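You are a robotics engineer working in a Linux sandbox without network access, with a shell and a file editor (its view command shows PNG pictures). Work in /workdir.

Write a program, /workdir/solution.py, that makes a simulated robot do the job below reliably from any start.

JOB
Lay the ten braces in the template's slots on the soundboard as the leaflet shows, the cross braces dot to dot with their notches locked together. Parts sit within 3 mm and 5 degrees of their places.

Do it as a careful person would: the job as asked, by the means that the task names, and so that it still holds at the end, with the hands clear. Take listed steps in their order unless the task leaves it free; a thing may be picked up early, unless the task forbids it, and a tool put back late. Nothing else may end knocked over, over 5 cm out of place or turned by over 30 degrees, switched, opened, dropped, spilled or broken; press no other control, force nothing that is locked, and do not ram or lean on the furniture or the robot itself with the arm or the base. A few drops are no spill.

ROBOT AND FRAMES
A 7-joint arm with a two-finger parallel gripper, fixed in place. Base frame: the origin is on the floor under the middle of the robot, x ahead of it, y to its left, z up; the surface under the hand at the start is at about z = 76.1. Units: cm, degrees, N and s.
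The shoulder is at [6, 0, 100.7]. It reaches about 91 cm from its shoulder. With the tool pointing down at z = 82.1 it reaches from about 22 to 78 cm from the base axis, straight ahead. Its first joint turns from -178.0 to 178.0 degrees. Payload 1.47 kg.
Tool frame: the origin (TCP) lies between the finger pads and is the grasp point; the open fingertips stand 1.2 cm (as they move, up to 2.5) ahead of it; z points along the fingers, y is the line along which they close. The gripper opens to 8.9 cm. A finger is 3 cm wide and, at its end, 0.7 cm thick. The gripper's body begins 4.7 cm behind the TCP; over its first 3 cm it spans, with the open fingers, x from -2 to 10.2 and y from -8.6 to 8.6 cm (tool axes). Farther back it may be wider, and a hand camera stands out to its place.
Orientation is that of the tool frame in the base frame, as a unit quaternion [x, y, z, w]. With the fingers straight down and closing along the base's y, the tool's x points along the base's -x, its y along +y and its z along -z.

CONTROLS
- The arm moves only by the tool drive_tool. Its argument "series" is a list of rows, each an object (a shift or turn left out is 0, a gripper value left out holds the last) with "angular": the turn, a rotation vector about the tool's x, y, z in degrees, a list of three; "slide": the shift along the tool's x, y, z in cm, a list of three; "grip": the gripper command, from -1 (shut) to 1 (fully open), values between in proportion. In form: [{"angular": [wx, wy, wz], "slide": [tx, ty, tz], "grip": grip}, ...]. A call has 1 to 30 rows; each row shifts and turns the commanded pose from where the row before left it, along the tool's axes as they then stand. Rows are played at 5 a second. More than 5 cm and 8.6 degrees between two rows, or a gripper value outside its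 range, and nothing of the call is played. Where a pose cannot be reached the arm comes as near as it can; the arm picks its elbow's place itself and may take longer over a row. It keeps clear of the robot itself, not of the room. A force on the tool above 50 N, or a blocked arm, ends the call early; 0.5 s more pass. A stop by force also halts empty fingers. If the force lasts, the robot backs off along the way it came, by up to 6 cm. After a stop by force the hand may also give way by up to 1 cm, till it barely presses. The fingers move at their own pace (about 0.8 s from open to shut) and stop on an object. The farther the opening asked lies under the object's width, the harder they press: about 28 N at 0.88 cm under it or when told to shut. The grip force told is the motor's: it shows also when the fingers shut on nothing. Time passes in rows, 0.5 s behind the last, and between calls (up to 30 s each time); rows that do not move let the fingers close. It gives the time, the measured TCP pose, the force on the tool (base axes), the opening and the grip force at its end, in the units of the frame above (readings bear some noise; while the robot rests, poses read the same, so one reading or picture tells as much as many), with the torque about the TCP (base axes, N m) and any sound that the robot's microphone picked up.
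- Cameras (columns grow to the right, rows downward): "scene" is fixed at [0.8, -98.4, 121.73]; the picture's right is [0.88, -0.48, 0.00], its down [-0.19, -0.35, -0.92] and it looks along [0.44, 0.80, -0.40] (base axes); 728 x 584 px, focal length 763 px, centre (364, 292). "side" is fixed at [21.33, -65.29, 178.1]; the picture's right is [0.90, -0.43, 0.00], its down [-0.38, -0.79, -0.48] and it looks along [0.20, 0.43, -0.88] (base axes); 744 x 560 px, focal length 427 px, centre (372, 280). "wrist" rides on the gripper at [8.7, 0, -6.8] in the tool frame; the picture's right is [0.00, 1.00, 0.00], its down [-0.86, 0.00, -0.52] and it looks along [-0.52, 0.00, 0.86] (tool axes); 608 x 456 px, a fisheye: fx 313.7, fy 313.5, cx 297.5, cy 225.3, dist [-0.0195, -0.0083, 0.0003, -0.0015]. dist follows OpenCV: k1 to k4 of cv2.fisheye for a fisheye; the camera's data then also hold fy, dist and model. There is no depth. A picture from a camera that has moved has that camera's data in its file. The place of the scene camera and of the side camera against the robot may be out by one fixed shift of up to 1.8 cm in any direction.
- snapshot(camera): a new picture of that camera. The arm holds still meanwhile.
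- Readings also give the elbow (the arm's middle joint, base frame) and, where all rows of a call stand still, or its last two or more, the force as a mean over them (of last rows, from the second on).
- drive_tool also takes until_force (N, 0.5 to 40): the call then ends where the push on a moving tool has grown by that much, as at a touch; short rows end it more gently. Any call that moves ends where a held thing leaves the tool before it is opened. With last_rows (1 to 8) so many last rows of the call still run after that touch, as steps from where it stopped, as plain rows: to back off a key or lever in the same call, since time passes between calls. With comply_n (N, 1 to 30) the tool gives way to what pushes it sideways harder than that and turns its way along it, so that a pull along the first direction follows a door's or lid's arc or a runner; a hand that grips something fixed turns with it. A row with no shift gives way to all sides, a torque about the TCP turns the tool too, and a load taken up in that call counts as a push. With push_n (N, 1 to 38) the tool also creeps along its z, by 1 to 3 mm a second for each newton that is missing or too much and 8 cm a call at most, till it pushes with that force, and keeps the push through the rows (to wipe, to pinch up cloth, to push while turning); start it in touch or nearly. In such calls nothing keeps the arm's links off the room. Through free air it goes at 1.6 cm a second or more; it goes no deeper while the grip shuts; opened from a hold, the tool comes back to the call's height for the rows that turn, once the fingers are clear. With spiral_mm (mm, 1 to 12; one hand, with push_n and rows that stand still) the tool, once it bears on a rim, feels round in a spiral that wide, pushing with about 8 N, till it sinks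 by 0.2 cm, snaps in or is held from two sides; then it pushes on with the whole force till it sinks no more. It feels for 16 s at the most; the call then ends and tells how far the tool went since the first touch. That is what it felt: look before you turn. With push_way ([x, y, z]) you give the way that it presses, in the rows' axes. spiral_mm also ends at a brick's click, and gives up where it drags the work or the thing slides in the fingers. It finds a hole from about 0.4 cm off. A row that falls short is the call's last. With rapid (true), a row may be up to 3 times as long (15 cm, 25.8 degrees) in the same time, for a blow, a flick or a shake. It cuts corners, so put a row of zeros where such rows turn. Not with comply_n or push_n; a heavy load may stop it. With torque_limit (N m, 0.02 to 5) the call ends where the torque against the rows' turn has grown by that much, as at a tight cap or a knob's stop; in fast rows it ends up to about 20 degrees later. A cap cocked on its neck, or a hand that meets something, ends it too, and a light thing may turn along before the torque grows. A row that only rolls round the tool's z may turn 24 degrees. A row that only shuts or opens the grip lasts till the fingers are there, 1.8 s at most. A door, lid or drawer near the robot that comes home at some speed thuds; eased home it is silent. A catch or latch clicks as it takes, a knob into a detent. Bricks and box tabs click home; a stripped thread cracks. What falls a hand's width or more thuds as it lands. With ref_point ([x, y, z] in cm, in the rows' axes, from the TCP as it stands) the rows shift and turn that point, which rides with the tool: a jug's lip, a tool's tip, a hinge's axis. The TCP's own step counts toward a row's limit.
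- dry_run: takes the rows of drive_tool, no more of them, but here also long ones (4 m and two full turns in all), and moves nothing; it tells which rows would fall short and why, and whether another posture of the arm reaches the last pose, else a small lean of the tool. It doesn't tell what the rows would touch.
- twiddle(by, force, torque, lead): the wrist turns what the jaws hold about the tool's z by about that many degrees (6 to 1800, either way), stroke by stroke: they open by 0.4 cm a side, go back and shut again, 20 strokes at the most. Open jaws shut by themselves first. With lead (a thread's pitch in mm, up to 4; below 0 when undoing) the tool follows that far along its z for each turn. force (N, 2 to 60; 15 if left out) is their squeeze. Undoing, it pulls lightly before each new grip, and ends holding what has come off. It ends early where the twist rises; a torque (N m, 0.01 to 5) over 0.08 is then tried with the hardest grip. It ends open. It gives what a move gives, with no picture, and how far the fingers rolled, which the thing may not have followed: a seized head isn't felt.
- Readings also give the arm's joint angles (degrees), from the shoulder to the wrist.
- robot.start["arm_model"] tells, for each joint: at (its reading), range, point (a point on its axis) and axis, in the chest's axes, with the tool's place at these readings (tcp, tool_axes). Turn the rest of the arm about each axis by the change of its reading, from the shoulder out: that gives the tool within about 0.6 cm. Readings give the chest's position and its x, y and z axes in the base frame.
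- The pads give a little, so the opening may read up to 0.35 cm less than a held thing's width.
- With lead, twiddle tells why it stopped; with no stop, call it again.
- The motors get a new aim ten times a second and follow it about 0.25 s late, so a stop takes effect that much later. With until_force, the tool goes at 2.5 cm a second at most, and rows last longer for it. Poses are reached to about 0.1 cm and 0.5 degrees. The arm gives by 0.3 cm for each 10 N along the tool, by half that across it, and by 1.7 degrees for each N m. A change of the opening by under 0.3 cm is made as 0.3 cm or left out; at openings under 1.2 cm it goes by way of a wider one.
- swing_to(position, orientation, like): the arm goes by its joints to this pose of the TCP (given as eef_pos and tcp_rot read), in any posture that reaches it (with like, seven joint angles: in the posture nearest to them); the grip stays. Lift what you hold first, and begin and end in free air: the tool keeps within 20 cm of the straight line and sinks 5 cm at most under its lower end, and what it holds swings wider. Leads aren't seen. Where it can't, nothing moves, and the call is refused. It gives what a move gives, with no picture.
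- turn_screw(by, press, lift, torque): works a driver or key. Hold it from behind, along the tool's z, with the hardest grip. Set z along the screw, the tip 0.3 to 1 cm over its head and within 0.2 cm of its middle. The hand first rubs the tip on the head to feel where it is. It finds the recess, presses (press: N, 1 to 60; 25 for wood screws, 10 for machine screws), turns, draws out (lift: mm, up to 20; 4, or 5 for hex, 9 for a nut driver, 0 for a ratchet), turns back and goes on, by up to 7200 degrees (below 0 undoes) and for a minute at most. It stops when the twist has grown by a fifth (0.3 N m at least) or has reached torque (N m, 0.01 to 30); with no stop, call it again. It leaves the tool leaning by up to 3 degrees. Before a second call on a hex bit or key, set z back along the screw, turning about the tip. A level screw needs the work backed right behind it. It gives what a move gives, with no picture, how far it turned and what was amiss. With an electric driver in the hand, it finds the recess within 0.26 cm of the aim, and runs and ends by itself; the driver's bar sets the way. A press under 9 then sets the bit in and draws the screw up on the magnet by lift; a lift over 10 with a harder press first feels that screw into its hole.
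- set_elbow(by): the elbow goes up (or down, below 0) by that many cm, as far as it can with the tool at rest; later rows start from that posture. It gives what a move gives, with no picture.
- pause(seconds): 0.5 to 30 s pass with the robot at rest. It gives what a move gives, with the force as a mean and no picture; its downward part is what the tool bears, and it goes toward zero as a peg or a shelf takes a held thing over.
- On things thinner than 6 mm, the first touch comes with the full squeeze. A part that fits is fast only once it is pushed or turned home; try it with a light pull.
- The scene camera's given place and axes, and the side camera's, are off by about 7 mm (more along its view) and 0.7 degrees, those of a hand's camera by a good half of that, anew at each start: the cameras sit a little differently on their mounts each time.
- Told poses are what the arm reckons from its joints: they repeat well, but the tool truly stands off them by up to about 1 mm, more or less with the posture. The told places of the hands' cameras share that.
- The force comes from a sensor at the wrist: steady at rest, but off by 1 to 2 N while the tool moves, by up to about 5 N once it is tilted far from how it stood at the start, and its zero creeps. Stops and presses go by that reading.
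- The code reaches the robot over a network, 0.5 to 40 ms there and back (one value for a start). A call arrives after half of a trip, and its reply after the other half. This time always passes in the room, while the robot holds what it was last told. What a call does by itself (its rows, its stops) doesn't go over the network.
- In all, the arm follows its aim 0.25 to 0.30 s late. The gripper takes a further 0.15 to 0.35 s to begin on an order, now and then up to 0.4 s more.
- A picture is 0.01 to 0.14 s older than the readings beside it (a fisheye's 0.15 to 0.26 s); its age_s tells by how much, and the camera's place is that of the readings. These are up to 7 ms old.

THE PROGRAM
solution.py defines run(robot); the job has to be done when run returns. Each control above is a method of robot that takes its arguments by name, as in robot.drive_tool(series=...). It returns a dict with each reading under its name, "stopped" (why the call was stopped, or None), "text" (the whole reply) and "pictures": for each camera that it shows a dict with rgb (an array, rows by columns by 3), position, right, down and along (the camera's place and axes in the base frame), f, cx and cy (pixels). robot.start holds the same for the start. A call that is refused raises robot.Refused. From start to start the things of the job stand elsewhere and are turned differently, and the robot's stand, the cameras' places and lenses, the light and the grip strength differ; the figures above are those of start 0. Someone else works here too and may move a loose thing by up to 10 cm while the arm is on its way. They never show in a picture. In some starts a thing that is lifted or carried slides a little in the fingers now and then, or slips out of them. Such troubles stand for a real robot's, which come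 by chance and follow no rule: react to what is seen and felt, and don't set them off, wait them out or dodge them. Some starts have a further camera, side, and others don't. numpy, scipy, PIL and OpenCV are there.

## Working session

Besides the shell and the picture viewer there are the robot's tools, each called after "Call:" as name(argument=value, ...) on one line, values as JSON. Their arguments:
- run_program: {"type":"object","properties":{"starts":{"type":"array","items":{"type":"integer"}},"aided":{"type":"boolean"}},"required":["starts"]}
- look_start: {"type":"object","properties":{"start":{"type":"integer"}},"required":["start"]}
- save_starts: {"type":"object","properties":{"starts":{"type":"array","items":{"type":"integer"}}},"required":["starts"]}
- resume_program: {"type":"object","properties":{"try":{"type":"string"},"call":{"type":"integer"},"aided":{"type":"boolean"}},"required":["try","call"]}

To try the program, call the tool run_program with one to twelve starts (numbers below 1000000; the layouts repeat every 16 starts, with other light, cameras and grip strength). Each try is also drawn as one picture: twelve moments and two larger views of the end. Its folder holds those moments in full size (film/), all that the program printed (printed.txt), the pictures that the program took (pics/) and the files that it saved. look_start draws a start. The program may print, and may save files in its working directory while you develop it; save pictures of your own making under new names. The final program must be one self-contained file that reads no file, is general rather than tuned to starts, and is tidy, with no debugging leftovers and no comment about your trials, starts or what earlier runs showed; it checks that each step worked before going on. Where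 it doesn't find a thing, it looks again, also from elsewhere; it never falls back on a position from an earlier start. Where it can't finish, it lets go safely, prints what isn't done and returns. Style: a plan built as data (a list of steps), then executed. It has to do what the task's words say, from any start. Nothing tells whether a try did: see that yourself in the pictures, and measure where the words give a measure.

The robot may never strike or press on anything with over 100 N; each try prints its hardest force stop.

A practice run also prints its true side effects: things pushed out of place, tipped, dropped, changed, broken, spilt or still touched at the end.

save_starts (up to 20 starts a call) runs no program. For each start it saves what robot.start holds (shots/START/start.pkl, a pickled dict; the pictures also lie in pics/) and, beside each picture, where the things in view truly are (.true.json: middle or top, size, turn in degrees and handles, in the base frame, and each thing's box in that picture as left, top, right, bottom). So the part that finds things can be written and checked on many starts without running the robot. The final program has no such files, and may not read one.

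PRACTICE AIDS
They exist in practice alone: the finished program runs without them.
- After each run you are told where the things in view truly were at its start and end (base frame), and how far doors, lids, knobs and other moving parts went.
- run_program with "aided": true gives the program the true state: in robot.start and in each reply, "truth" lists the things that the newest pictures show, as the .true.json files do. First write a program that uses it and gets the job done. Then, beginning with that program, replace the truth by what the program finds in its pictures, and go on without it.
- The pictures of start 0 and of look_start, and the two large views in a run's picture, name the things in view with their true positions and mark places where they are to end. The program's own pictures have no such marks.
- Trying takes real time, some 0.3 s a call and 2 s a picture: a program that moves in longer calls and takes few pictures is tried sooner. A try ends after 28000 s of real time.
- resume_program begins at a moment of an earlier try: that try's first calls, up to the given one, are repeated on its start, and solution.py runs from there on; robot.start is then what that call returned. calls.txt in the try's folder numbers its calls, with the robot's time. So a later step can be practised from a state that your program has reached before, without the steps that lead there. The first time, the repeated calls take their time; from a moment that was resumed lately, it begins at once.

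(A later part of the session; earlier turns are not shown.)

```bash
cd /workdir && cat dev/parts/b_view.py
```

```text
# ---------------------------------------------------------------- pictures

CAMERA_IN_TOOL = np.array([[0, -0.8557, -0.5175, 8.66], [1, 0, 0, 0], [0, -0.5175, 0.8557, -6.75], [0, 0, 0, 1]])
CAMERA_IN_TOOL[:3, :3] = Rotation.from_matrix(CAMERA_IN_TOOL[:3, :3]).as_matrix()
FINGER_TIP, FINGER_HALF_WIDTH, FULL_GAP = 2.47, 1.5, 8.88
BODY_EDGE = (2.7, -4.55)
CHANNELS = {"top": (-0.3, 0, 1), "wood": (0.7, 0.3, -0.2), "red": (1, -1, 0), "blue": (-1, 0, 1)}


class View:
    """A picture with its camera. For the wrist camera, gap is the fingers' opening."""

    def __init__(self, picture, gap=None, mount_error=np.zeros(6)):
        self.rgb = np.asarray(picture["rgb"], np.float32)
        self.told = np.eye(4)
        axes = np.array([picture["right"], picture["down"], picture["along"]]).T
        self.told[:3, :3] = Rotation.from_matrix(axes).as_matrix()
        self.told[:3, 3] = picture["position"]
        self.pose = nudged(self.told, mount_error)
        self.tool = self.told @ inverse(CAMERA_IN_TOOL)
        self.gap = gap
        self.focal = np.array([picture["f"], picture.get("fy", picture["f"])])
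        self.centre = np.array([picture["cx"], picture["cy"]])
        self.dist = picture["dist"] if picture.get("model") == "fisheye" else None

    def stretch(self, angle):
        return np.polyval([*self.dist[::-1], 1], angle * angle)

    def pixels(self, points, pose=None):
        local = apply(inverse(self.pose if pose is None else pose), points)
        if self.dist is None:
            return local[..., :2] / np.maximum(local[..., 2:], 1e-3) * self.focal + self.centre
        radius = np.linalg.norm(local[..., :2], axis=-1, keepdims=True) + 1e-9
        angle = np.minimum(np.arctan2(radius, local[..., 2:]), 1.5)
        return local[..., :2] / radius * angle * self.stretch(angle) * self.focal + self.centre

    def sees(self, points):
        """Which points lie in the picture and are not behind the hand."""
        u, v = np.moveaxis(self.pixels(points), -1, 0)
        rows, columns = self.rgb.shape[:2]
        inside = (u > 5) & (u < columns - 6) & (v > 5) & (v < rows - 6)
        if self.gap is None:
            return inside
        inside &= np.hypot(u - columns / 2, v - rows / 2) < 0.505 * columns
        eye = apply(inverse(self.tool), self.pose[:3, 3])
        ray = apply(inverse(self.tool), points) - eye
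        tip = np.interp(self.gap, [2.6, 4.4, FULL_GAP], [FINGER_TIP, 2.32, 1.17])
        for x in np.linspace(-FINGER_HALF_WIDTH, FINGER_HALF_WIDTH, 4):
            share = (x - eye[0]) / np.minimum(ray[..., 0], -1e-6)
            across = np.abs(eye[1] + share * ray[..., 1]) - self.gap / 2
            back = tip - eye[2] - share * ray[..., 2]
            outer = np.interp(back, [0, 2, 4.5, 5], [1.1, 1.8, 2.6, 9])
            inner = np.interp(back, [4, 6], [-0.02, -0.02 - 0.25 * self.gap]) - 0.03 * self.gap
            inside &= ~((share < 1) & (back > -0.25) & (across > inner) & (across < outer))
        body_x, body_z = BODY_EDGE
        return inside & (ray[..., 2] * (eye[0] - body_x) > ray[..., 0] * (eye[2] - body_z))

    def sample(self, image, points):
        """The image's values at a grid of points."""
        uv = self.pixels(points).astype(np.float32)
        return cv2.remap(image, uv[..., 0], uv[..., 1], cv2.INTER_LINEAR)

    def channel(self, name):
        return self.rgb @ np.array(CHANNELS[name], np.float32)

    def greenness(self):
        red, green, blue = np.moveaxis(cv2.GaussianBlur(self.rgb, (0, 0), 1.0), -1, 0)
        return (green - np.maximum(red, blue)) / (green + 15)


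# ---------------------------------------------------------------- fitting shapes to a picture's edges


@dataclass
class Edges:
    """Points on a thing's edges. The named channel falls in the direction of the normal."""
    points: np.ndarray
    tangents: np.ndarray
    normals: np.ndarray
    channels: np.ndarray
    tags: np.ndarray

    @staticmethod
    def of(points, tangents, normals, channel, tag=""):
        points = np.atleast_2d(points)
        return Edges(points, np.broadcast_to(tangents, points.shape), np.broadcast_to(normals, points.shape),
                     np.full(len(points), channel), np.full(len(points), tag))

    @staticmethod
    def flat(points, z, normals, channel, tag=""):
        normals = np.broadcast_to(normals, points.shape)
        normals = np.c_[normals, np.zeros(len(points))]
        return Edges.of(np.c_[points, np.full(len(points), z)], np.cross(normals, (0, 0, 1)), normals, channel, tag)

    @staticmethod
    def circle(x, y, z, radius, count, sign, channel, tag=""):
        radial = direction(np.arange(count) * 360 / count).T
        return Edges.flat((x, y) + radius * radial, z, sign * radial, channel, tag)

    @staticmethod
    def join(parts):
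        return Edges(*(np.concatenate(column) for column in zip(*(vars(part).values() for part in parts))))

    def moved(self, pose):
        turn = pose[:3, :3].T
        return Edges(apply(pose, self.points), self.tangents @ turn, self.normals @ turn, self.channels, self.tags)

    def only(self, keep):
        return Edges(*(column[keep] for column in vars(self).values()))


def edge_slopes(view, edges, reach):
    """How steeply the picture falls across each edge, up to reach pixels to either side."""
    at = view.pixels(edges.points)
    along = unit(view.pixels(edges.points + 0.02 * edges.tangents) - at)
    across = along[:, ::-1] * [-1, 1]
    outward = view.pixels(edges.points + 0.02 * edges.normals) - at
    across *= np.where(np.sum(across * outward, 1) < 0, -1, 1)[:, None]
    shifts = np.arange(-reach - 3, reach + 3.01, 0.25)
    grid = at[:, None, None] + shifts[:, None, None] * across[:, None, None]
    grid = (grid + np.array([-1.5, 0, 1.5])[:, None] * along[:, None, None]).astype(np.float32)
    profiles = np.zeros((len(at), len(shifts)))
    for name in set(edges.channels):
        mine = edges.channels == name
        uv = grid[mine].reshape(mine.sum(), -1, 2)
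        values = cv2.remap(view.channel(name), uv[..., 0], uv[..., 1], cv2.INTER_LINEAR,
                           borderMode=cv2.BORDER_REPLICATE)
        profiles[mine] = values.reshape(mine.sum(), -1, 3).mean(2)
    slopes = -4 * gaussian_filter1d(profiles, 3.2, axis=1, order=1)
    return at, across, shifts[11:-11], slopes[:, 11:-11]


def find_edges(view, edges, reach):
    """For each edge point: whether an edge was found near it, where, and its normal in the picture."""
    at, across, shifts, slopes = edge_slopes(view, edges, reach)
    best = 1 + np.argmax(slopes[:, 1:-1], 1)
    before, peak, after = (slopes[np.arange(len(at)), best + k] for k in (-1, 0, 1))
    found = (peak > 3) & (peak >= before) & (peak >= after)
    shift = shifts[best] + 0.125 * (before - after) / np.minimum(before - 2 * peak + after, -1e-6)
    return found, at + shift[:, None] * across, across


FIXED = 0.002


def fit_edges(tracks, spread, reaches):
    """Finds the parameters that lay edges onto pictures.

    A track is (view, edges, place), where place(parameters) is the pose of the edges' frame.
    spread tells how far each parameter may be from zero. Also gives each point's miss in pixels.
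    """
    spread = np.array(spread, float)
    values = np.zeros(len(spread))
    for reach in reaches:
        matches = [find_edges(view, edges.moved(place(values)), reach) for view, edges, place in tracks]
        found = np.concatenate([match[0] for match in matches])

        def misses(trial):
            return np.concatenate([np.sum((view.pixels(apply(place(trial), edges.points)) - at) * across, 1)
                                   for (view, edges, place), (_, at, across) in zip(tracks, matches)])

        miss = misses(values)
        slope = np.array([misses(values + 1e-4 * row) - miss for row in np.eye(len(values))]).T[found] / 1e-4
        change = np.zeros(len(values))
        for scale in np.geomspace(max(0.4, reach / 2), max(0.4, reach / 6), 4):
            weight = 1 / (scale ** 2 + (miss[found] + slope @ change) ** 2)
            change = -np.linalg.solve(slope.T @ (slope * weight[:, None]) + np.diag(spread ** -2),
                                      slope.T @ (weight * miss[found]) + values / spread ** 2)
        values += change
    return values, np.where(found, np.abs(misses(values)), np.inf)


def hidden_by(view, points, kind, pose, margin=0.15):
    """Which points lie behind a brace."""
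    eye = apply(inverse(pose), view.pose[:3, 3])
    ray = apply(inverse(pose), points) - eye
    high = np.array([kind.length / 2, kind.width / 2, kind.height]) + margin
    low = np.array([-high[0], -high[1], -margin])
    ray = np.where(np.abs(ray) < 1e-9, 1e-9, ray)
    first, second = (low - eye) / ray, (high - eye) / ray
    enters, leaves = np.minimum(first, second).max(-1), np.maximum(first, second).min(-1)
    return (enters < leaves) & (enters < 1)


def template_edges():
    parts = []
    for step in PLAN:
        length, width = step.kind.length + SLOT_PLAY_ALONG, step.kind.width + SLOT_PLAY_ACROSS
        along = np.linspace(0.4 - length / 2, length / 2 - 0.4, int(length / 0.35))
        if step.kind.dot:
            along = along[np.abs(along - NOTCH_AT) > 0.9]
        across = np.linspace(-0.2, 0.2, 5)
        pose = level(step.x, step.y, 0, step.turn)
        for side in (1, -1):
            wall = Edges.flat(np.c_[along, np.full(len(along), side * width / 2)], 0, (0, -side), "top")
            end = Edges.flat(np.c_[np.full(5, side * length / 2), across], 0, (-side, 0), "top")
            parts += [wall.moved(pose), end.moved(pose)]
    parts.append(Edges.circle(*HOLE[:2], 0, HOLE[2], 70, -1, "top", "rim"))
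    parts += [Edges.circle(x, y, DOT_RISE, radius, 14, 1, colour) for colour, (x, y, radius) in BOARD_DOTS.items()]
    for start, end in zip(BRIDGE_PLATE, np.roll(BRIDGE_PLATE, -1, 0)):
        share = np.linspace(0.12, 0.88, int(2 * np.linalg.norm(end - start)))[:, None]
        parts.append(Edges.flat(start + share * (end - start), -0.12, unit(end - start)[::-1] * [-1, 1], "wood"))
    points, normals = outline(count=200)
    return Edges.join(parts + [Edges.flat(points, 0, normals, "top", "rim")])


TEMPLATE_EDGES = template_edges()


def visible_template(view, board, braces=()):
    """The template's edges that the view shows well; braces are the (kind, pose) in the way."""
    edges = TEMPLATE_EDGES.moved(board)
    to_eye = unit(view.pose[:3, 3] - edges.points)
    wall_shows = (edges.tags == "rim") & (np.sum(to_eye * edges.normals, 1) > 0.05)
    keep = view.sees(edges.points) & (to_eye[:, 2] > 0.5) & ~wall_shows
    for kind, pose in braces:
        keep &= ~hidden_by(view, edges.points, kind, pose, 0.25)
    return TEMPLATE_EDGES.only(keep)


def lying_edges(kind, eye):
    """The outline of a brace that lies on its side, as seen from the eye."""
    x, z = kind.profile()
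    corners = np.c_[np.r_[x[0], x, x[-1]], np.zeros(8), np.r_[0, z, 0]]
    parts = []
    for index, (start, end) in enumerate(zip(corners, np.roll(corners, -1, 0))):
        share = np.linspace(0.15, 0.85, 4 + int(2 * np.linalg.norm(end - start)))[:, None]
        tag = {0: "back", 6: "front", 3: "side", 7: "side"}.get(index, "taper")
        along = unit(end - start)
        outward = np.cross(along, (0, 1, 0))
        face = (0, -np.sign(eye[1] * (outward @ (eye - start))) * kind.width / 2, 0)
        parts.append(Edges.of(start + share * (end - start) + face, along, outward, "wood", tag))
    return parts


def standing_edges(kind, eye):
    """The outline of a standing brace's top as seen from the eye, less a side whose wall shows."""
    corner_x, corner_z = kind.profile()
    x = np.linspace(0.12 - kind.length / 2, kind.length / 2 - 0.12, 26 + int(2.5 * kind.length))
    if kind is RED:
        x = x[np.abs(x - NOTCH_AT) > 0.9]
    z = np.interp(x, corner_x, corner_z)
    rise = (np.interp(x + 0.01, corner_x, corner_z) - z) / 0.01
    facing = ((eye[2] - z) - rise * (eye[0] - x)) / np.hypot(eye[2] - z, eye[0] - x) > 0.12
    x, z, tangents = x[facing], z[facing], unit(np.c_[np.ones_like(rise), 0 * rise, rise])[facing]
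    parts = [Edges.of(np.c_[x, np.full(len(x), side * kind.width / 2), z], tangents, (0, side, 0), "wood", "side")
             for side in (1, -1) if (side * eye[1] - kind.width / 2) / eye[2] < 0.03]
    across = np.linspace(-0.28, 0.28, 5) * kind.width

    def crosswise(at, height, side, tag):
        outward = np.array([eye[2] - height, 0, at - eye[0]]) * side
        return Edges.of(np.c_[np.full(5, at), across, np.full(5, height)], (0, 1, 0), unit(outward), "wood", tag)

    for side, tag in ((1, "front"), (-1, "back")):
        corner = np.argmax(side * (corner_x - eye[0]) / (eye[2] - corner_z))
        parts.append(crosswise(corner_x[corner] + 0.02 * side, corner_z[corner], side, tag))
        if side * eye[0] - kind.length / 2 > 0.3 * eye[2]:
            parts.append(crosswise(side * kind.length / 2, 0, side, "foot"))
    if kind.dot:
        parts.append(Edges.circle(DOT_AT, 0, kind.height + DOT_RISE, DOT_RADIUS, 16, 1, kind.dot, "dot"))
    return parts


def brace_edges(view, kind, pose):
    """The brace's edges that the view shows, in the brace's frame."""
    eye = apply(inverse(pose), view.pose[:3, 3])
    edges = Edges.join((lying_edges if abs(pose[2, 1]) > 0.7 else standing_edges)(kind, eye))
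    return edges.only(view.sees(apply(pose, edges.points)))
```

```bash
cd /workdir && cat dev/parts/c_room.py
```

```text
# ---------------------------------------------------------------- finding things

GREEN = 0.08
SIGHT_HEIGHT = 1.1


def ground_grid(middle, reach, cell, z):
    span = np.arange(-reach, reach + cell / 2, cell)
    x, y = np.meshgrid(middle[0] + span, middle[1] + span)
    return np.stack([x, y, np.full_like(x, z)], -1)


def best_place(grid, maps, pattern, reach, turns):
    """Where and how turned a pattern best matches maps of the grid; gives (score, pose)."""
    local = ground_grid((0, 0), reach, grid[0, 1, 0] - grid[0, 0, 0], 0)
    best = (-np.inf, None)
    for turn in turns:
        kernels = pattern(apply(level(0, 0, 0, -turn), local))
        score = sum(cv2.filter2D(values.astype(np.float32), -1, kernel.astype(np.float32),
                                 borderType=cv2.BORDER_CONSTANT) for values, kernel in zip(maps, kernels))
        cell = np.unravel_index(np.argmax(score), score.shape)
        if score[cell] > best[0]:
            best = (score[cell], level(*grid[cell], turn))
    return best


def contrast(inside, outside):
    return inside / inside.sum() - outside / outside.sum()


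def rough_board(views):
    """The board's pose to about a centimetre, or None."""
    grid = ground_grid((0, 0), 85, 0.5, USUAL_TOP - 0.3)
    solid, warm, count = np.zeros((3, *grid.shape[:2]))
    for view in views:
        seen = view.sees(grid)
        red, _, blue = np.moveaxis(view.sample(cv2.GaussianBlur(view.rgb, (0, 0), 1.0), grid), -1, 0)
        solid += seen * np.where(view.sample(view.greenness(), grid) > GREEN, -0.5, 0.5)
        warm += seen * np.clip(3 * (red - blue) / (red + blue + 10), 0, 1)
        count += seen

    def pattern(points):
        out = beyond_outline(points)
        hole = np.hypot(points[..., 0] - HOLE[0], points[..., 1]) < HOLE[2]
        dark = (out < -0.5) & ~hole
        return (contrast(out < SOUNDBOARD_RIM, (out > BASE_RIM) & (out < BASE_RIM + 2.5)),
                contrast((out > 0) & (out < SOUNDBOARD_RIM), dark) + 0.5 * contrast(hole, dark))

    maps = [solid / np.maximum(count, 1), warm / np.maximum(count, 1)]
    _, pose = best_place(grid, maps, pattern, 28, range(0, 360, 6))
    score, pose = best_place(grid, maps, pattern, 28, heading(pose) + np.arange(-4, 5))
    return raised(pose, 0.3) if score > 0.7 else None


def fit_board(views, board, mount_error):
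    """The board's pose and the wrist camera's mounting error that explain all views together.

    Also gives the share of the template's edges that were found in the worst view.
    """
    def track(index, view):
        def place(values):
            camera = nudged(nudged(view.told, mount_error + values[4:10]), values[10 + 6 * index:16 + 6 * index])
            return view.pose @ inverse(camera) @ board @ level(*values[:4])
        return view, visible_template(view, board), place

    tracks = [track(index, view) for index, view in enumerate(views)]
    slack = [0.03] * 3 + [0.06] * 3
    values, miss = fit_edges(tracks, [2, 2, 1, 4] + [0.5] * 6 + slack * len(views), (14, 9, 5, 3, 2, 1.5))
    shares = np.split(miss < 1, np.cumsum([len(edges.points) for _, edges, _ in tracks])[:-1])
    return board @ level(*values[:4]), mount_error + values[4:10], min(share.mean() for share in shares)


@dataclass
class Room:
    """The table, the walls round it and the leaflet, whose frame has y pointing backward."""
    table: np.ndarray
    half_size: np.ndarray
    open_side: int
    leaflet: np.ndarray = None

    def edge_distances(self, points):
        local = apply(inverse(self.table), points)[..., :2]
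        return np.concatenate([self.half_size - local, self.half_size + local], -1)

    def room_around(self, points):
        """How far points are from the walls and the leaflet."""
        room = np.delete(self.edge_distances(points), self.open_side, -1).min(-1)
        if self.leaflet is None:
            return room
        x, y, z = np.moveaxis(apply(inverse(self.leaflet), points), -1, 0)
        cos, sin = direction(LEAFLET_LEAN)
        beside = np.abs(x) - LEAFLET_WIDTH / 2
        before = np.maximum(z * sin - y * cos, z - LEAFLET_HEIGHT)
        outside = np.hypot(np.maximum(beside, 0), np.maximum(before, 0))
        return np.minimum(room, outside + np.minimum(np.maximum(beside, before), 0))

    def behind_leaflet(self, eye, points):
        if self.leaflet is None:
            return np.zeros(points.shape[:-1], bool)
        eye, points = apply(inverse(self.leaflet), eye), apply(inverse(self.leaflet), points)
        hidden = np.zeros(points.shape[:-1], bool)
        for z in np.linspace(0, LEAFLET_HEIGHT, 14):
            at = ray_at(eye, points, z)
            front = z * np.tan(np.radians(LEAFLET_LEAN)) - 1
            hidden |= ((z < eye[2]) & (np.abs(at[..., 0]) < LEAFLET_WIDTH / 2 + 1 + 0.08 * z)
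                       & (at[..., 1] > front) & (at[..., 1] < LEAFLET_DEPTH + 1))
        return hidden


def map_room(views, board):
    """Finds the table by its green, and the leaflet as the patch on it where no green is seen."""
    z = board[2, 3] - BOARD_HEIGHT
    grid = ground_grid(board[:2, 3], 90, 0.4, z)
    green, seen = np.zeros((2, *grid.shape[:2]), bool)
    for view in views:
        visible = view.sees(grid) & (unit(view.pose[:3, 3] - grid)[..., 2] > 0.35)
        green |= visible & (view.sample(view.greenness(), grid) > GREEN)
        seen |= visible
    green = cv2.morphologyEx(green.astype(np.uint8), cv2.MORPH_OPEN, np.ones((3, 3))) > 0
    on_board = beyond_outline(apply(inverse(board), grid)) < BASE_RIM + 0.5
    _, labels = cv2.connectedComponents((green | on_board).astype(np.uint8))
    table_top = labels == labels[len(labels) // 2, len(labels) // 2]
    middle, size, turn = cv2.minAreaRect(grid[table_top & green][:, :2].astype(np.float32))
    room = Room(level(*middle, z, turn), np.array(size) / 2, 0)
    room.open_side = int(np.argmin(room.edge_distances(np.zeros(3))))

    def pattern(points):
        x, y = np.abs(points[..., 0]) - LEAFLET_WIDTH / 2, points[..., 1]
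        inside = (x < 0) & (y > 0) & (y < 6)
        return [contrast(inside & (y < 2), (x < 0) & (y < 0) & (y > -2))
                + contrast(inside & (x > -2), (x > 0) & (x < 2) & (y > 0) & (y < 6)),
                inside / inside.sum()]

    known = seen & ~on_board & (room.edge_distances(grid).min(-1) > 1)
    covered = np.where(green, -0.5, 0.5) * known
    facing = np.degrees(np.arctan2(board[1, 3], board[0, 3])) - 90
    _, pose = best_place(grid, [covered, covered], pattern, 24, facing + np.arange(-75, 76, 5))
    score, pose = best_place(grid, [covered, covered], pattern, 24, heading(pose) + np.arange(-3, 4))
    room.leaflet = pose if score > 1.2 else None
    return room


@dataclass(eq=False)
class Sighting:
    """A loose brace as a picture from eye showed it; cut tells that part of it may have been hidden."""
    pose: np.ndarray
    length: float
    dot: str = ""
    cut: bool = False
    on_board: bool = False
    eye: np.ndarray = None
    quality: float = 1.0
    looked_at: bool = False
    kind: Kind = None
    tries: int = 0

    def line(self, count=2, share=1.0):
        """Points along the brace, at the height at which it was sighted."""
        return apply(self.pose, np.outer(np.linspace(-share, share, count), (self.length / 2, 0, 0)) + (0, 0, SIGHT_HEIGHT))

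    def distance(self, points):
        local = apply(inverse(self.pose), points)
        return np.hypot(np.maximum(np.abs(local[..., 0]) - self.length / 2, 0), local[..., 1])

    def overlaps(self, other, within):
        return min(self.distance(other.line(3, 0.6)).max(), other.distance(self.line(3, 0.6)).max()) < within

    def misfit(self, kind):
        """How badly this fits the kind of brace; under 1 it is worth a try."""
        if self.kind not in (None, kind) or self.dot not in ("", kind.dot) or self.cut and not self.looked_at:
            return np.inf
        missing = kind.length - self.length
        if self.cut:
            return 0.7 + max(0.5 * missing / kind.length, -0.2 * missing)
        return abs(missing) / (1.2 + 0.04 * kind.length) + 0.3 * (self.dot != kind.dot)


def ray_at(eye, points, z):
    """Where the lines of sight to the points pass the height z."""
    return points + (eye - points) * ((z - points[..., 2]) / (eye[2] - points[..., 2]))[..., None]


def backdrops(view, points, board, room, seated):
    """Which points the view shows against the bare table, and which against the bare template."""
    eye, to_board = view.pose[:3, 3], inverse(board)
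    visible = view.sees(points) & (unit(eye - points)[..., 2] > 0.6) & ~room.behind_leaflet(eye, points)
    table = visible.copy()
    for height in (0, 1, 2):
        at = ray_at(eye, points, room.table[2, 3] + height)
        table &= (beyond_outline(apply(to_board, at)) > BASE_RIM + 0.4) & (room.edge_distances(at).min(-1) > 1.2)
    at = ray_at(eye, points, board[2, 3])
    local = apply(to_board, at)
    x, y = local[..., 0], np.abs(local[..., 1])
    (near, narrow), (far, wide) = BRIDGE_PLATE[:2]
    plate = (x > near - 0.3) & (x < far + 0.3) & (y < np.interp(x, (near, far), (narrow, wide)) + 0.45)
    template = visible & (beyond_outline(local) < -0.3) & (np.hypot(x - HOLE[0], y) > HOLE[2] + 0.3) & ~plate
    for kind, pose in seated:
        template[template] = ~hidden_by(view, at[template], kind, pose, 0.3)
    return table, template


def strips(grid, mask, clear):
    """Splits a mask into straight strips, which may run on through places that are not clear.

    Gives the ends of each, its cells, and whether it ends at such a place.
    """
    cell, left = grid[0, 1, 0] - grid[0, 0, 0], mask.copy()
    while True:
        count, labels, sizes, _ = cv2.connectedComponentsWithStats(left.astype(np.uint8))
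        if count < 2 or sizes[1:, 4].max() * cell ** 2 < 0.9:
            return
        blob = labels == 1 + np.argmax(sizes[1:, 4])
        points = grid[blob][:, :2]
        if np.linalg.eigvalsh(np.cov(points.T))[0] > 0.5:
            across = points @ direction(np.arange(0, 180, 2))
            votes = [np.convolve(np.bincount(((row - row.min()) / 0.2).astype(int), minlength=9), np.bartlett(9), "same")
                     for row in across.T]
            best = int(np.argmax([row.max() for row in votes]))
            points = points[np.abs(across[:, best] - across[:, best].min() - 0.2 * np.argmax(votes[best]) - 0.1) < 1]
        axis = np.linalg.eigh(np.cov(points.T))[1][:, 1]
        frame = level(*points.mean(0), grid[0, 0, 2], np.degrees(np.arctan2(axis[1], axis[0])))
        along, across, _ = np.moveaxis(apply(inverse(frame), grid), -1, 0)
        band = np.abs(across) < 1.1
        hidden = np.sort(along[~clear & (np.abs(across) < 0.45)])
        wood = np.sort(along[mask & band])
        breaks = [k for k in np.nonzero(np.diff(wood) > 0.7)[0]
                  if wood[k + 1] - wood[k] > 10
                  or np.diff(np.r_[wood[k], hidden[(hidden > wood[k]) & (hidden < wood[k + 1])], wood[k + 1]]).max() > 0.7]
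        runs = np.split(wood, np.array(breaks, int) + 1)
        first, last = max(runs, key=lambda run: np.sum(blob & band & (along >= run[0]) & (along <= run[-1])))[[0, -1]]
        cells = mask & band & (along >= first) & (along <= last)
        cut = any(np.any(np.abs(hidden - end) < 0.5) for end in (first, last))
        if last - first > 1.5 and np.sum(cells & left) > 0.5 * np.sum(cells):
            yield apply(frame, [(first, 0, 0), (last, 0, 0)]), cells, cut
        left &= ~((np.abs(across) < 1.5) & (along > first - 0.5) & (along < last + 0.5))


def sight_braces(view, board, room, seated):
    """The loose braces that a view shows on the table and on the board."""
    eye, z = view.pose[:3, 3], room.table[2, 3]
    reach = 1.3 * (eye[2] - z)
    grid = ground_grid(eye, reach, reach / 300, z + SIGHT_HEIGHT)
    table, template = backdrops(view, grid, board, room, seated)
    red, green, blue = np.moveaxis(view.sample(cv2.GaussianBlur(view.rgb, (0, 0), 0.6), grid), -1, 0)

    def level_around(plain):
        plain = plain.astype(np.float32)
        return cv2.blur(green * plain, (61, 61)) / (cv2.blur(plain, (61, 61)) + 1e-4)

    light = level_around(table & (view.sample(view.greenness(), grid) > GREEN))
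    dots = {"red": table & (red > 1.6 * green + 10), "blue": table & (blue > 1.15 * np.maximum(red, green) + 10)}
    mask = table & (red > 0.95 * green) & (red > 1.12 * blue) & (red > 1.05 * light) | dots["red"] | dots["blue"]
    if template.any():
        warm = red > 1.15 * np.median(red[template] / (blue[template] + 1)) * blue
        pale = green > 0.8 * np.median(green[template] / (red[template] + 1)) * red
        mask |= template & warm & pale & (green > 1.35 * level_around(template & ~warm))
    sightings = []
    for ends, cells, cut in strips(grid, mask, table | template):
        on_board = bool(np.sum(cells & template) > 0.05 * np.sum(cells))
        dot = next((name for name, spot in dots.items() if np.sum(spot & cells) > 2), "")
        if dot and (grid[dots[dot] & cells].mean(0) - ends.mean(0)) @ (ends[1] - ends[0]) < 0:
            ends = ends[::-1]
        if on_board:
            ends = ray_at(eye, ends, board[2, 3] + SIGHT_HEIGHT)
        middle, span = ends.mean(0) - (0, 0, SIGHT_HEIGHT), ends[1] - ends[0]
        quality = (eye[2] - z) / np.linalg.norm(eye - middle) ** 2 * (0.1 if cut else 1)
        sightings.append(Sighting(level(*middle, np.degrees(np.arctan2(span[1], span[0]))), np.linalg.norm(span),
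                                  dot, cut, on_board, eye, quality))
    return sightings


def triangulated(first, second):
    """The ends of a brace that was sighted from two sides."""
    start, end = second.line()
    normal = np.cross(start - second.eye, end - second.eye)
    rays = first.line() - first.eye
    return first.eye + rays * ((second.eye - first.eye) @ normal / (rays @ normal))[:, None]


def shares_of(edges, miss):
    """For each sort of edge, the share of its points that fit."""
    return {str(tag): float(np.mean(miss[edges.tags == tag] < (1 if tag == "side" else 1.5))) for tag in set(edges.tags)}


def fit_brace(view, kind, pose, spread, reaches):
    """Refines a brace's pose; also gives, for each sort of edge in view, the share that fits."""
    for stage in (reaches[:-1], reaches[-1:]):
        edges = brace_edges(view, kind, pose)
        if np.sum(edges.tags == "side") < 8:
            return pose, {"side": 0.0}
        change, miss = fit_edges([(view, edges, lambda values, start=pose: nudged(start, values))], spread, stage)
        pose = nudged(pose, change)
    return pose, shares_of(edges, miss)


def guesses_at(sighting, kind):
    """How a brace of this kind may lie or stand where it was sighted."""
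    slack = (kind.length - sighting.length) / 2
    places = [sighting.pose @ rigid((shift, 0, 0)) for shift in ((slack, -slack) if slack > 0.4 else (0,))]
    return ([place @ toppling(kind, way) for place in places for way in (1, -1)]
            + [place @ level(0, 0, 0, turn) for turn in ((0, 180) if kind.dot else (0,)) for place in places])


def fit_on_table(view, kind, guess):
    """Shifts and turns a standing or lying brace on the table till it fits the view."""
    spread = (1, 1, FIXED, FIXED, FIXED, 5) if guess[2, 2] > 0.7 else (1, FIXED, 1, FIXED, 5, FIXED)
    pose, shares = fit_brace(view, kind, guess, spread, (12, 7, 4, 2, 2))
    if guess[2, 2] > 0.7 or shares.get("taper", 0) > 0.3: trace("  identify", kind.name, guess[2, 2] > 0.7, pose[:3, 3], round(heading(pose), 2), shares)  # DEV
    return pose, shares


def identify(view, kind, guesses):
    """The pose of a brace of this kind that stands or lies as one of the guesses says, or None."""
    for guess in guesses:
        pose, shares = fit_on_table(view, kind, guess)
        shape_fits = shares.get("dot", 1) if guess[2, 2] > 0.7 else shares.get("taper", 0)
        if shares["side"] > 0.7 and shape_fits > 0.55:
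            edges = brace_edges(view, kind, pose)
            found = find_edges(view, edges.moved(pose), 4)[0]
            ends = [max(shares[tag], found[edges.tags == tag].mean()) > 0.5 for tag in ("front", "back") if tag in shares]
            if all(ends) and (ends or "dot" in shares):
                return pose
    return None


def traced_edges(view, kind, pose):
    """The brace's edges that the view shows, each moved to just where it shows it."""
    edges = brace_edges(view, kind, pose)
    found, at, across = find_edges(view, edges.moved(pose), 2.5)
    here, outward = (np.sum((view.pixels(apply(pose, edges.points + step * edges.normals)) - at) * across, 1)
                     for step in (0, 0.01))
    edges.points = edges.points + (0.01 * here / (here - outward))[:, None] * edges.normals
    return edges.only(found)
```

```bash
cd /workdir && cat dev/parts/d_arm.py && cat dev/harness.py && cat dev/ed.py dev/lib.py dev/rep.sh dev/tr.sh
```

```text
# ---------------------------------------------------------------- the arm

STILL = [{}, {}]
FELL_SHORT = "it fell short"
DOWN = np.diag([1.0, -1, -1, 1])


class Trouble(Exception):
    """A step did not work out."""


def tool_down(turn=0.0, pitch=0.0, roll=0.0):
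    """Fingers down, the camera's side toward turn; a pitch above 0 makes the camera look more steeply down."""
    return level(0, 0, 0, turn) @ DOWN @ rigid(turn=(0, pitch, 0)) @ rigid(turn=(roll, 0, 0))


def hand_spheres(gap):
    """Spheres (x, y, z, radius) in the tool's frame that cover the hand."""
    knuckle = np.interp(gap, [0, FULL_GAP], [4.6, 7.0])
    pairs = [(0, gap / 2 + 0.2, 1.0, 1.7), (0, knuckle, -4.6, 2.0), (0, 3.0, -7.5, 3.4), (0, 2.6, -12, 3.9)]
    singles = [(9.4, 0, -8.0, 2.3), (6, 0, -10.5, 1.5), (-3.5, 0, -9.5, 3.0),
               (0, 0, -16, 4.8), (0, 0, -21, 4.9), (0, 0, -25, 5.0)]
    return np.array(pairs + [(x, -y, z, radius) for x, y, z, radius in pairs] + singles)


class Arm:
    """Moves the arm and keeps its last readings and the pose it was last told to take."""

    def __init__(self, robot):
        self.robot, self.reading = robot, robot.start
        model, chest = robot.start["arm_model"], robot.start["chest position"]
        self.rest = np.array(model["at"])
        self.limits = np.array(model["range"])
        self.points = np.array(model["point"]) + chest
        self.axes = unit(np.array(model["axis"]))
        self.rest_tool = rigid(np.add(model["tcp"], chest),
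                               Rotation.from_matrix(np.array(model["tool_axes"]).T).as_rotvec(degrees=True))
        self.base = self.points[0, :2]
        self.aim = self.pose

    @property
    def pose(self):
        return rigid(self.reading["eef_pos"], Rotation.from_quat(self.reading["tcp_rot"]).as_rotvec(degrees=True))

    @property
    def gap(self):
        return self.reading["finger_gap"]

    @property
    def joints(self):
        return np.array(self.reading["joint angles"])

    def bearing(self, point):
        return np.degrees(np.arctan2(point[1] - self.base[1], point[0] - self.base[0]))

    def forward(self, joints):
        """The tool's pose, and a point on and the direction of each joint's axis."""
        link, points, axes = np.eye(4), [], []
        for point, axis, angle in zip(self.points, self.axes, joints - self.rest):
            points.append(apply(link, point))
            axes.append(link[:3, :3] @ axis)
            turn = rigid(turn=axis * angle)
            turn[:3, 3] = point - apply(turn, point)
            link = link @ turn
        return link @ self.rest_tool, np.array(points), np.array(axes)

    def posture(self, pose):
        """The joint angles, elbow up, that reach the pose with some room to spare, or None."""
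        bearing = self.bearing(pose[:3, 3])
        joints = np.array([bearing, 15, 0, 110, 0, 55, wrapped(bearing - heading(pose))])
        free = [0, 1, 3, 4, 5, 6]
        for _ in range(25):
            tool, points, axes = self.forward(joints)
            miss = np.r_[pose[:3, 3] - tool[:3, 3], 30 * cv2.Rodrigues(pose[:3, :3] @ tool[:3, :3].T)[0].ravel()]
            if np.abs(miss).max() < 1e-3:
                joints[6] = wrapped(joints[6])
                inside = np.all((joints > self.limits[:, 0] + 3) & (joints < self.limits[:, 1] - 3))
                easy = joints[3] > 32 and abs(joints[4]) < 100 and joints[5] > 12 and abs(joints[6]) < 169
                return joints if inside and easy else None
            jacobian = np.c_[np.cross(axes, tool[:3, 3] - points), 30 * axes][free].T
            step = np.degrees(np.linalg.solve(jacobian.T @ jacobian + 0.01 * np.eye(6), jacobian.T @ miss))
            joints[free] += step / max(1, np.abs(step).max() / 25)
        return None

    def spheres(self, joints, gap):
        """Spheres in the base frame that cover the hand and the forearm."""
        tool, points, _ = self.forward(joints)
        hand = hand_spheres(gap)
        forearm = np.linspace(points[3], points[5], 6) - (0, 0, 2)
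        return np.r_[apply(tool, hand[:, :3]), forearm], np.r_[hand[:, 3], np.full(6, 7.0)]

    def note(self, reading):
        self.reading = reading
        return reading["stopped"]

    def swing(self, joints):
        """Goes by the joints; gives why the move was stopped, if it was."""
        pose = self.forward(joints)[0]
        target = {"position": pose[:3, 3].tolist(), "orientation": Rotation.from_matrix(pose[:3, :3]).as_quat().tolist()}
        for posture in ({"like": joints.tolist()}, {}):
            try:
                stopped = self.note(self.robot.swing_to(**target, **posture))
            except self.robot.Refused:
                continue
            self.aim = self.pose if stopped else pose
            return stopped
        return self.move(pose)

    def move(self, *poses, step=2.0, force=None):
        """Goes along straight lines through the poses; gives why the move was stopped, if it was."""
        path = [self.aim]
        for pose in poses:
            start, change = path[-1], offset(path[-1], pose)
            count = int(max(np.linalg.norm(change[:3]) / step, np.linalg.norm(change[3:]) / 7)) + 1
            path += [nudged(start, change * (k + 1) / count) for k in range(count)]
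        limit = {"until_force": force} if force else {}
        for first in range(0, len(path) - 1, 28):
            part = path[first:first + 29]
            changes = [offset(start, end) for start, end in zip(part, part[1:])]
            rows = [{"slide": change[:3].tolist(), "angular": change[3:].tolist()} for change in changes]
            stopped = self.note(self.robot.drive_tool(series=rows + STILL, **limit))
            self.aim = part[-1]
            if stopped:
                way = unit(part[-1][:3, 3] - part[0][:3, 3])
                self.aim = rigid(way * (way @ (self.pose[:3, 3] - part[-1][:3, 3]))) @ part[-1]
            if np.any(np.abs(offset(self.aim, self.pose)) > (0.3, 0.3, 0.3, 1.2, 1.2, 1.2)):
                self.aim = self.pose
                return stopped or FELL_SHORT
            if stopped:
                return stopped
        return None

    def set_gap(self, gap):
        self.note(self.robot.drive_tool(series=[{"grip": float(np.clip(2 * gap / FULL_GAP - 1, -1, 1))}]))

    def open_wide(self):
        if self.gap < FULL_GAP - 0.5:
            self.set_gap(FULL_GAP)



# ---- development harness
import pickle as _pickle, sys as _sys, time as _time, traceback as _tb
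np.set_printoptions(suppress=True, linewidth=250, precision=3)
_TRACE = open("trace.txt", "w")
def _fmt(a):
    if isinstance(a, dict): return "{" + " ".join(f"{k}:{v:.2f}" for k, v in sorted(a.items())) + "}"
    return str(a)
class _Rec:
    def __init__(s, robot):
        s._r = robot; s.start = robot.start; s.Refused = robot.Refused; s.log = [("start", {}, robot.start)]; s.pics = 0
    def __getattr__(s, name):
        def call(**k):
            try: r = getattr(s._r, name)(**k)
            except s.Refused as e:
                s.log.append((name, k, str(e))); trace("REFUSED", name, e); raise
            s.log.append((name, k, r))
            if name == "snapshot": s.pics += 1
            if r.get("stopped") and "as much as was asked" not in r["stopped"]: trace("STOPPED", name, r["stopped"])
            for line in r.get("text", "").splitlines():
                if any(w in line for w in ("thud", "click", "sound", "heard", "short")): trace("TEXT", line)
            return r
        return call
_REC = None
def trace(*a):
    print(f"[{len(_REC.log) - 1}|{_REC.pics}]", *map(_fmt, a), file=_TRACE, flush=True)
_run = run
def run(robot):
    global _REC
    _REC = _Rec(robot); t0 = _time.time()
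    try: _run(_REC)
    except Exception: trace(_tb.format_exc()); raise
    finally:
        trace("END real", round(_time.time() - t0), "cpu", round(_time.process_time()))
        _pickle.dump(_REC.log, open("log.pkl", "wb"))
def sub(f,a,b):
    s=open(f).read(); assert s.count(a)==1,(f,a,s.count(a)); open(f,'w').write(s.replace(a,b))
def between(f,a,b,new):
    s=open(f).read(); i=s.index(a); j=s.index(b,i+1) if b else len(s); open(f,'w').write(s[:i]+new+s[j:])
A,B,C,D,E=('/workdir/dev/parts/'+n+'.py' for n in ('a_base','b_view','c_room','d_arm','e_job'))
import glob,pickle,json,sys,time
from PIL import Image
for _f in sorted(glob.glob('/workdir/dev/parts/*.py')):
    exec(compile(open(_f).read(),_f,'exec'))
np.set_printoptions(suppress=True,linewidth=200,precision=3)
def load(run): return pickle.load(open(f'/workdir/runs/{run}/log.pkl','rb'))
def truth(i):
    return json.load(open(f'/workdir/shots/{i%16}/pics/000_side.true.json'))['things']
def draw(view,pts,ok=None,k=2,im=None):
    if im is None: im=cv2.resize(np.clip(view.rgb,0,255).astype(np.uint8),None,fx=k,fy=k,interpolation=cv2.INTER_CUBIC)
    for j,p in enumerate(view.pixels(pts)):
        cv2.circle(im,(int((p[0]+.5)*k),int((p[1]+.5)*k)),1,(0,255,0) if ok is None or ok[j] else (255,0,255),-1)
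    return im
def sheet(ims,n,path='/tmp/a.png',scale=1):
    ims=list(ims); h=max(i.shape[0] for i in ims); w=max(i.shape[1] for i in ims)
    ims=[np.pad(i if i.ndim==3 else np.dstack([i]*3),((0,h-i.shape[0]),(0,w-i.shape[1]),(0,0))) for i in ims]
    while len(ims)%n: ims.append(np.zeros_like(ims[0]))
    g=np.vstack([np.hstack(ims[i:i+n]) for i in range(0,len(ims),n)]).astype(np.uint8)
    if scale!=1: g=cv2.resize(g,None,fx=scale,fy=scale,interpolation=cv2.INTER_AREA)
    Image.fromarray(g).save(path)
def trace(*a): print(*a)

def gap_at(L,i):
    while not (isinstance(L[i][2],dict) and 'finger_gap' in L[i][2]): i-=1
    return L[i][2]['finger_gap']
def LV(L,i,me=np.zeros(6)):
    return View(L[i][2]['pictures']['wrist'],gap_at(L,i),np.array(me,float))
def im8(v): return np.clip(v.rgb,0,255).astype(np.uint8)
import re
def setup(run):
    l=[x for x in open(f'/workdir/runs/{run}/trace.txt') if '] board [' in x][-1]
    n=[float(x) for x in re.findall(r'-?\d+\.\d*(?:e-?\d+)?',l.split('board')[1])]
    return load(run),level(*n[:4]),np.array(n[4:10])
def room_of(run):
    L,B,me=setup(run)
    views=[View(L[0][2]['pictures']['wrist'],8.88,me)]+[LV(L,i,me) for i in range(1,22) if L[i][0]=='snapshot']
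    return L,B,me,map_room(views,B),views
def show_sight(v,B,room,seated=(),k=1):
    im=cv2.resize(im8(v),None,fx=k,fy=k).copy()
    S=sight_braces(v,B,room,list(seated))
    for s in S:
        p=(v.pixels(s.line(8))*k).astype(np.int32); cv2.polylines(im,[p],False,(255,0,255) if s.cut else (255,0,0),1)
        cv2.putText(im,f"{s.length:.0f}",tuple(int(x) for x in p[0]),0,0.4,(255,255,0),1)
    return im,S
#!/bin/bash
# brief report of a batch
for d in /workdir/runs/$1_start*; do echo "--- $(basename $d) $(tail -1 $d/trace.txt)"; grep -E "TROUBLE|slid |thud|fallen|set down|turned|Error|STOPPED" $d/trace.txt | grep -v "push on\|until_force" | cut -c1-150 | head -${2:-12}; echo "blocked: $(grep DOWN $d/trace.txt | grep -E ' [1-9] \[' | awk '{print $3,$6=="["?$5:$5 $6}' | cut -c1-12 | tr '\n' ';')"; done
#!/bin/bash
awk -F'[][|]' -v a=$2 -v b=$3 '$2>=a && $2<=b' /workdir/runs/$1/trace.txt | grep -v "${4:-push on}" | grep -v "STOPPED drive_tool the push" | sed 's/  */ /g' | cut -c1-${5:-170}
```

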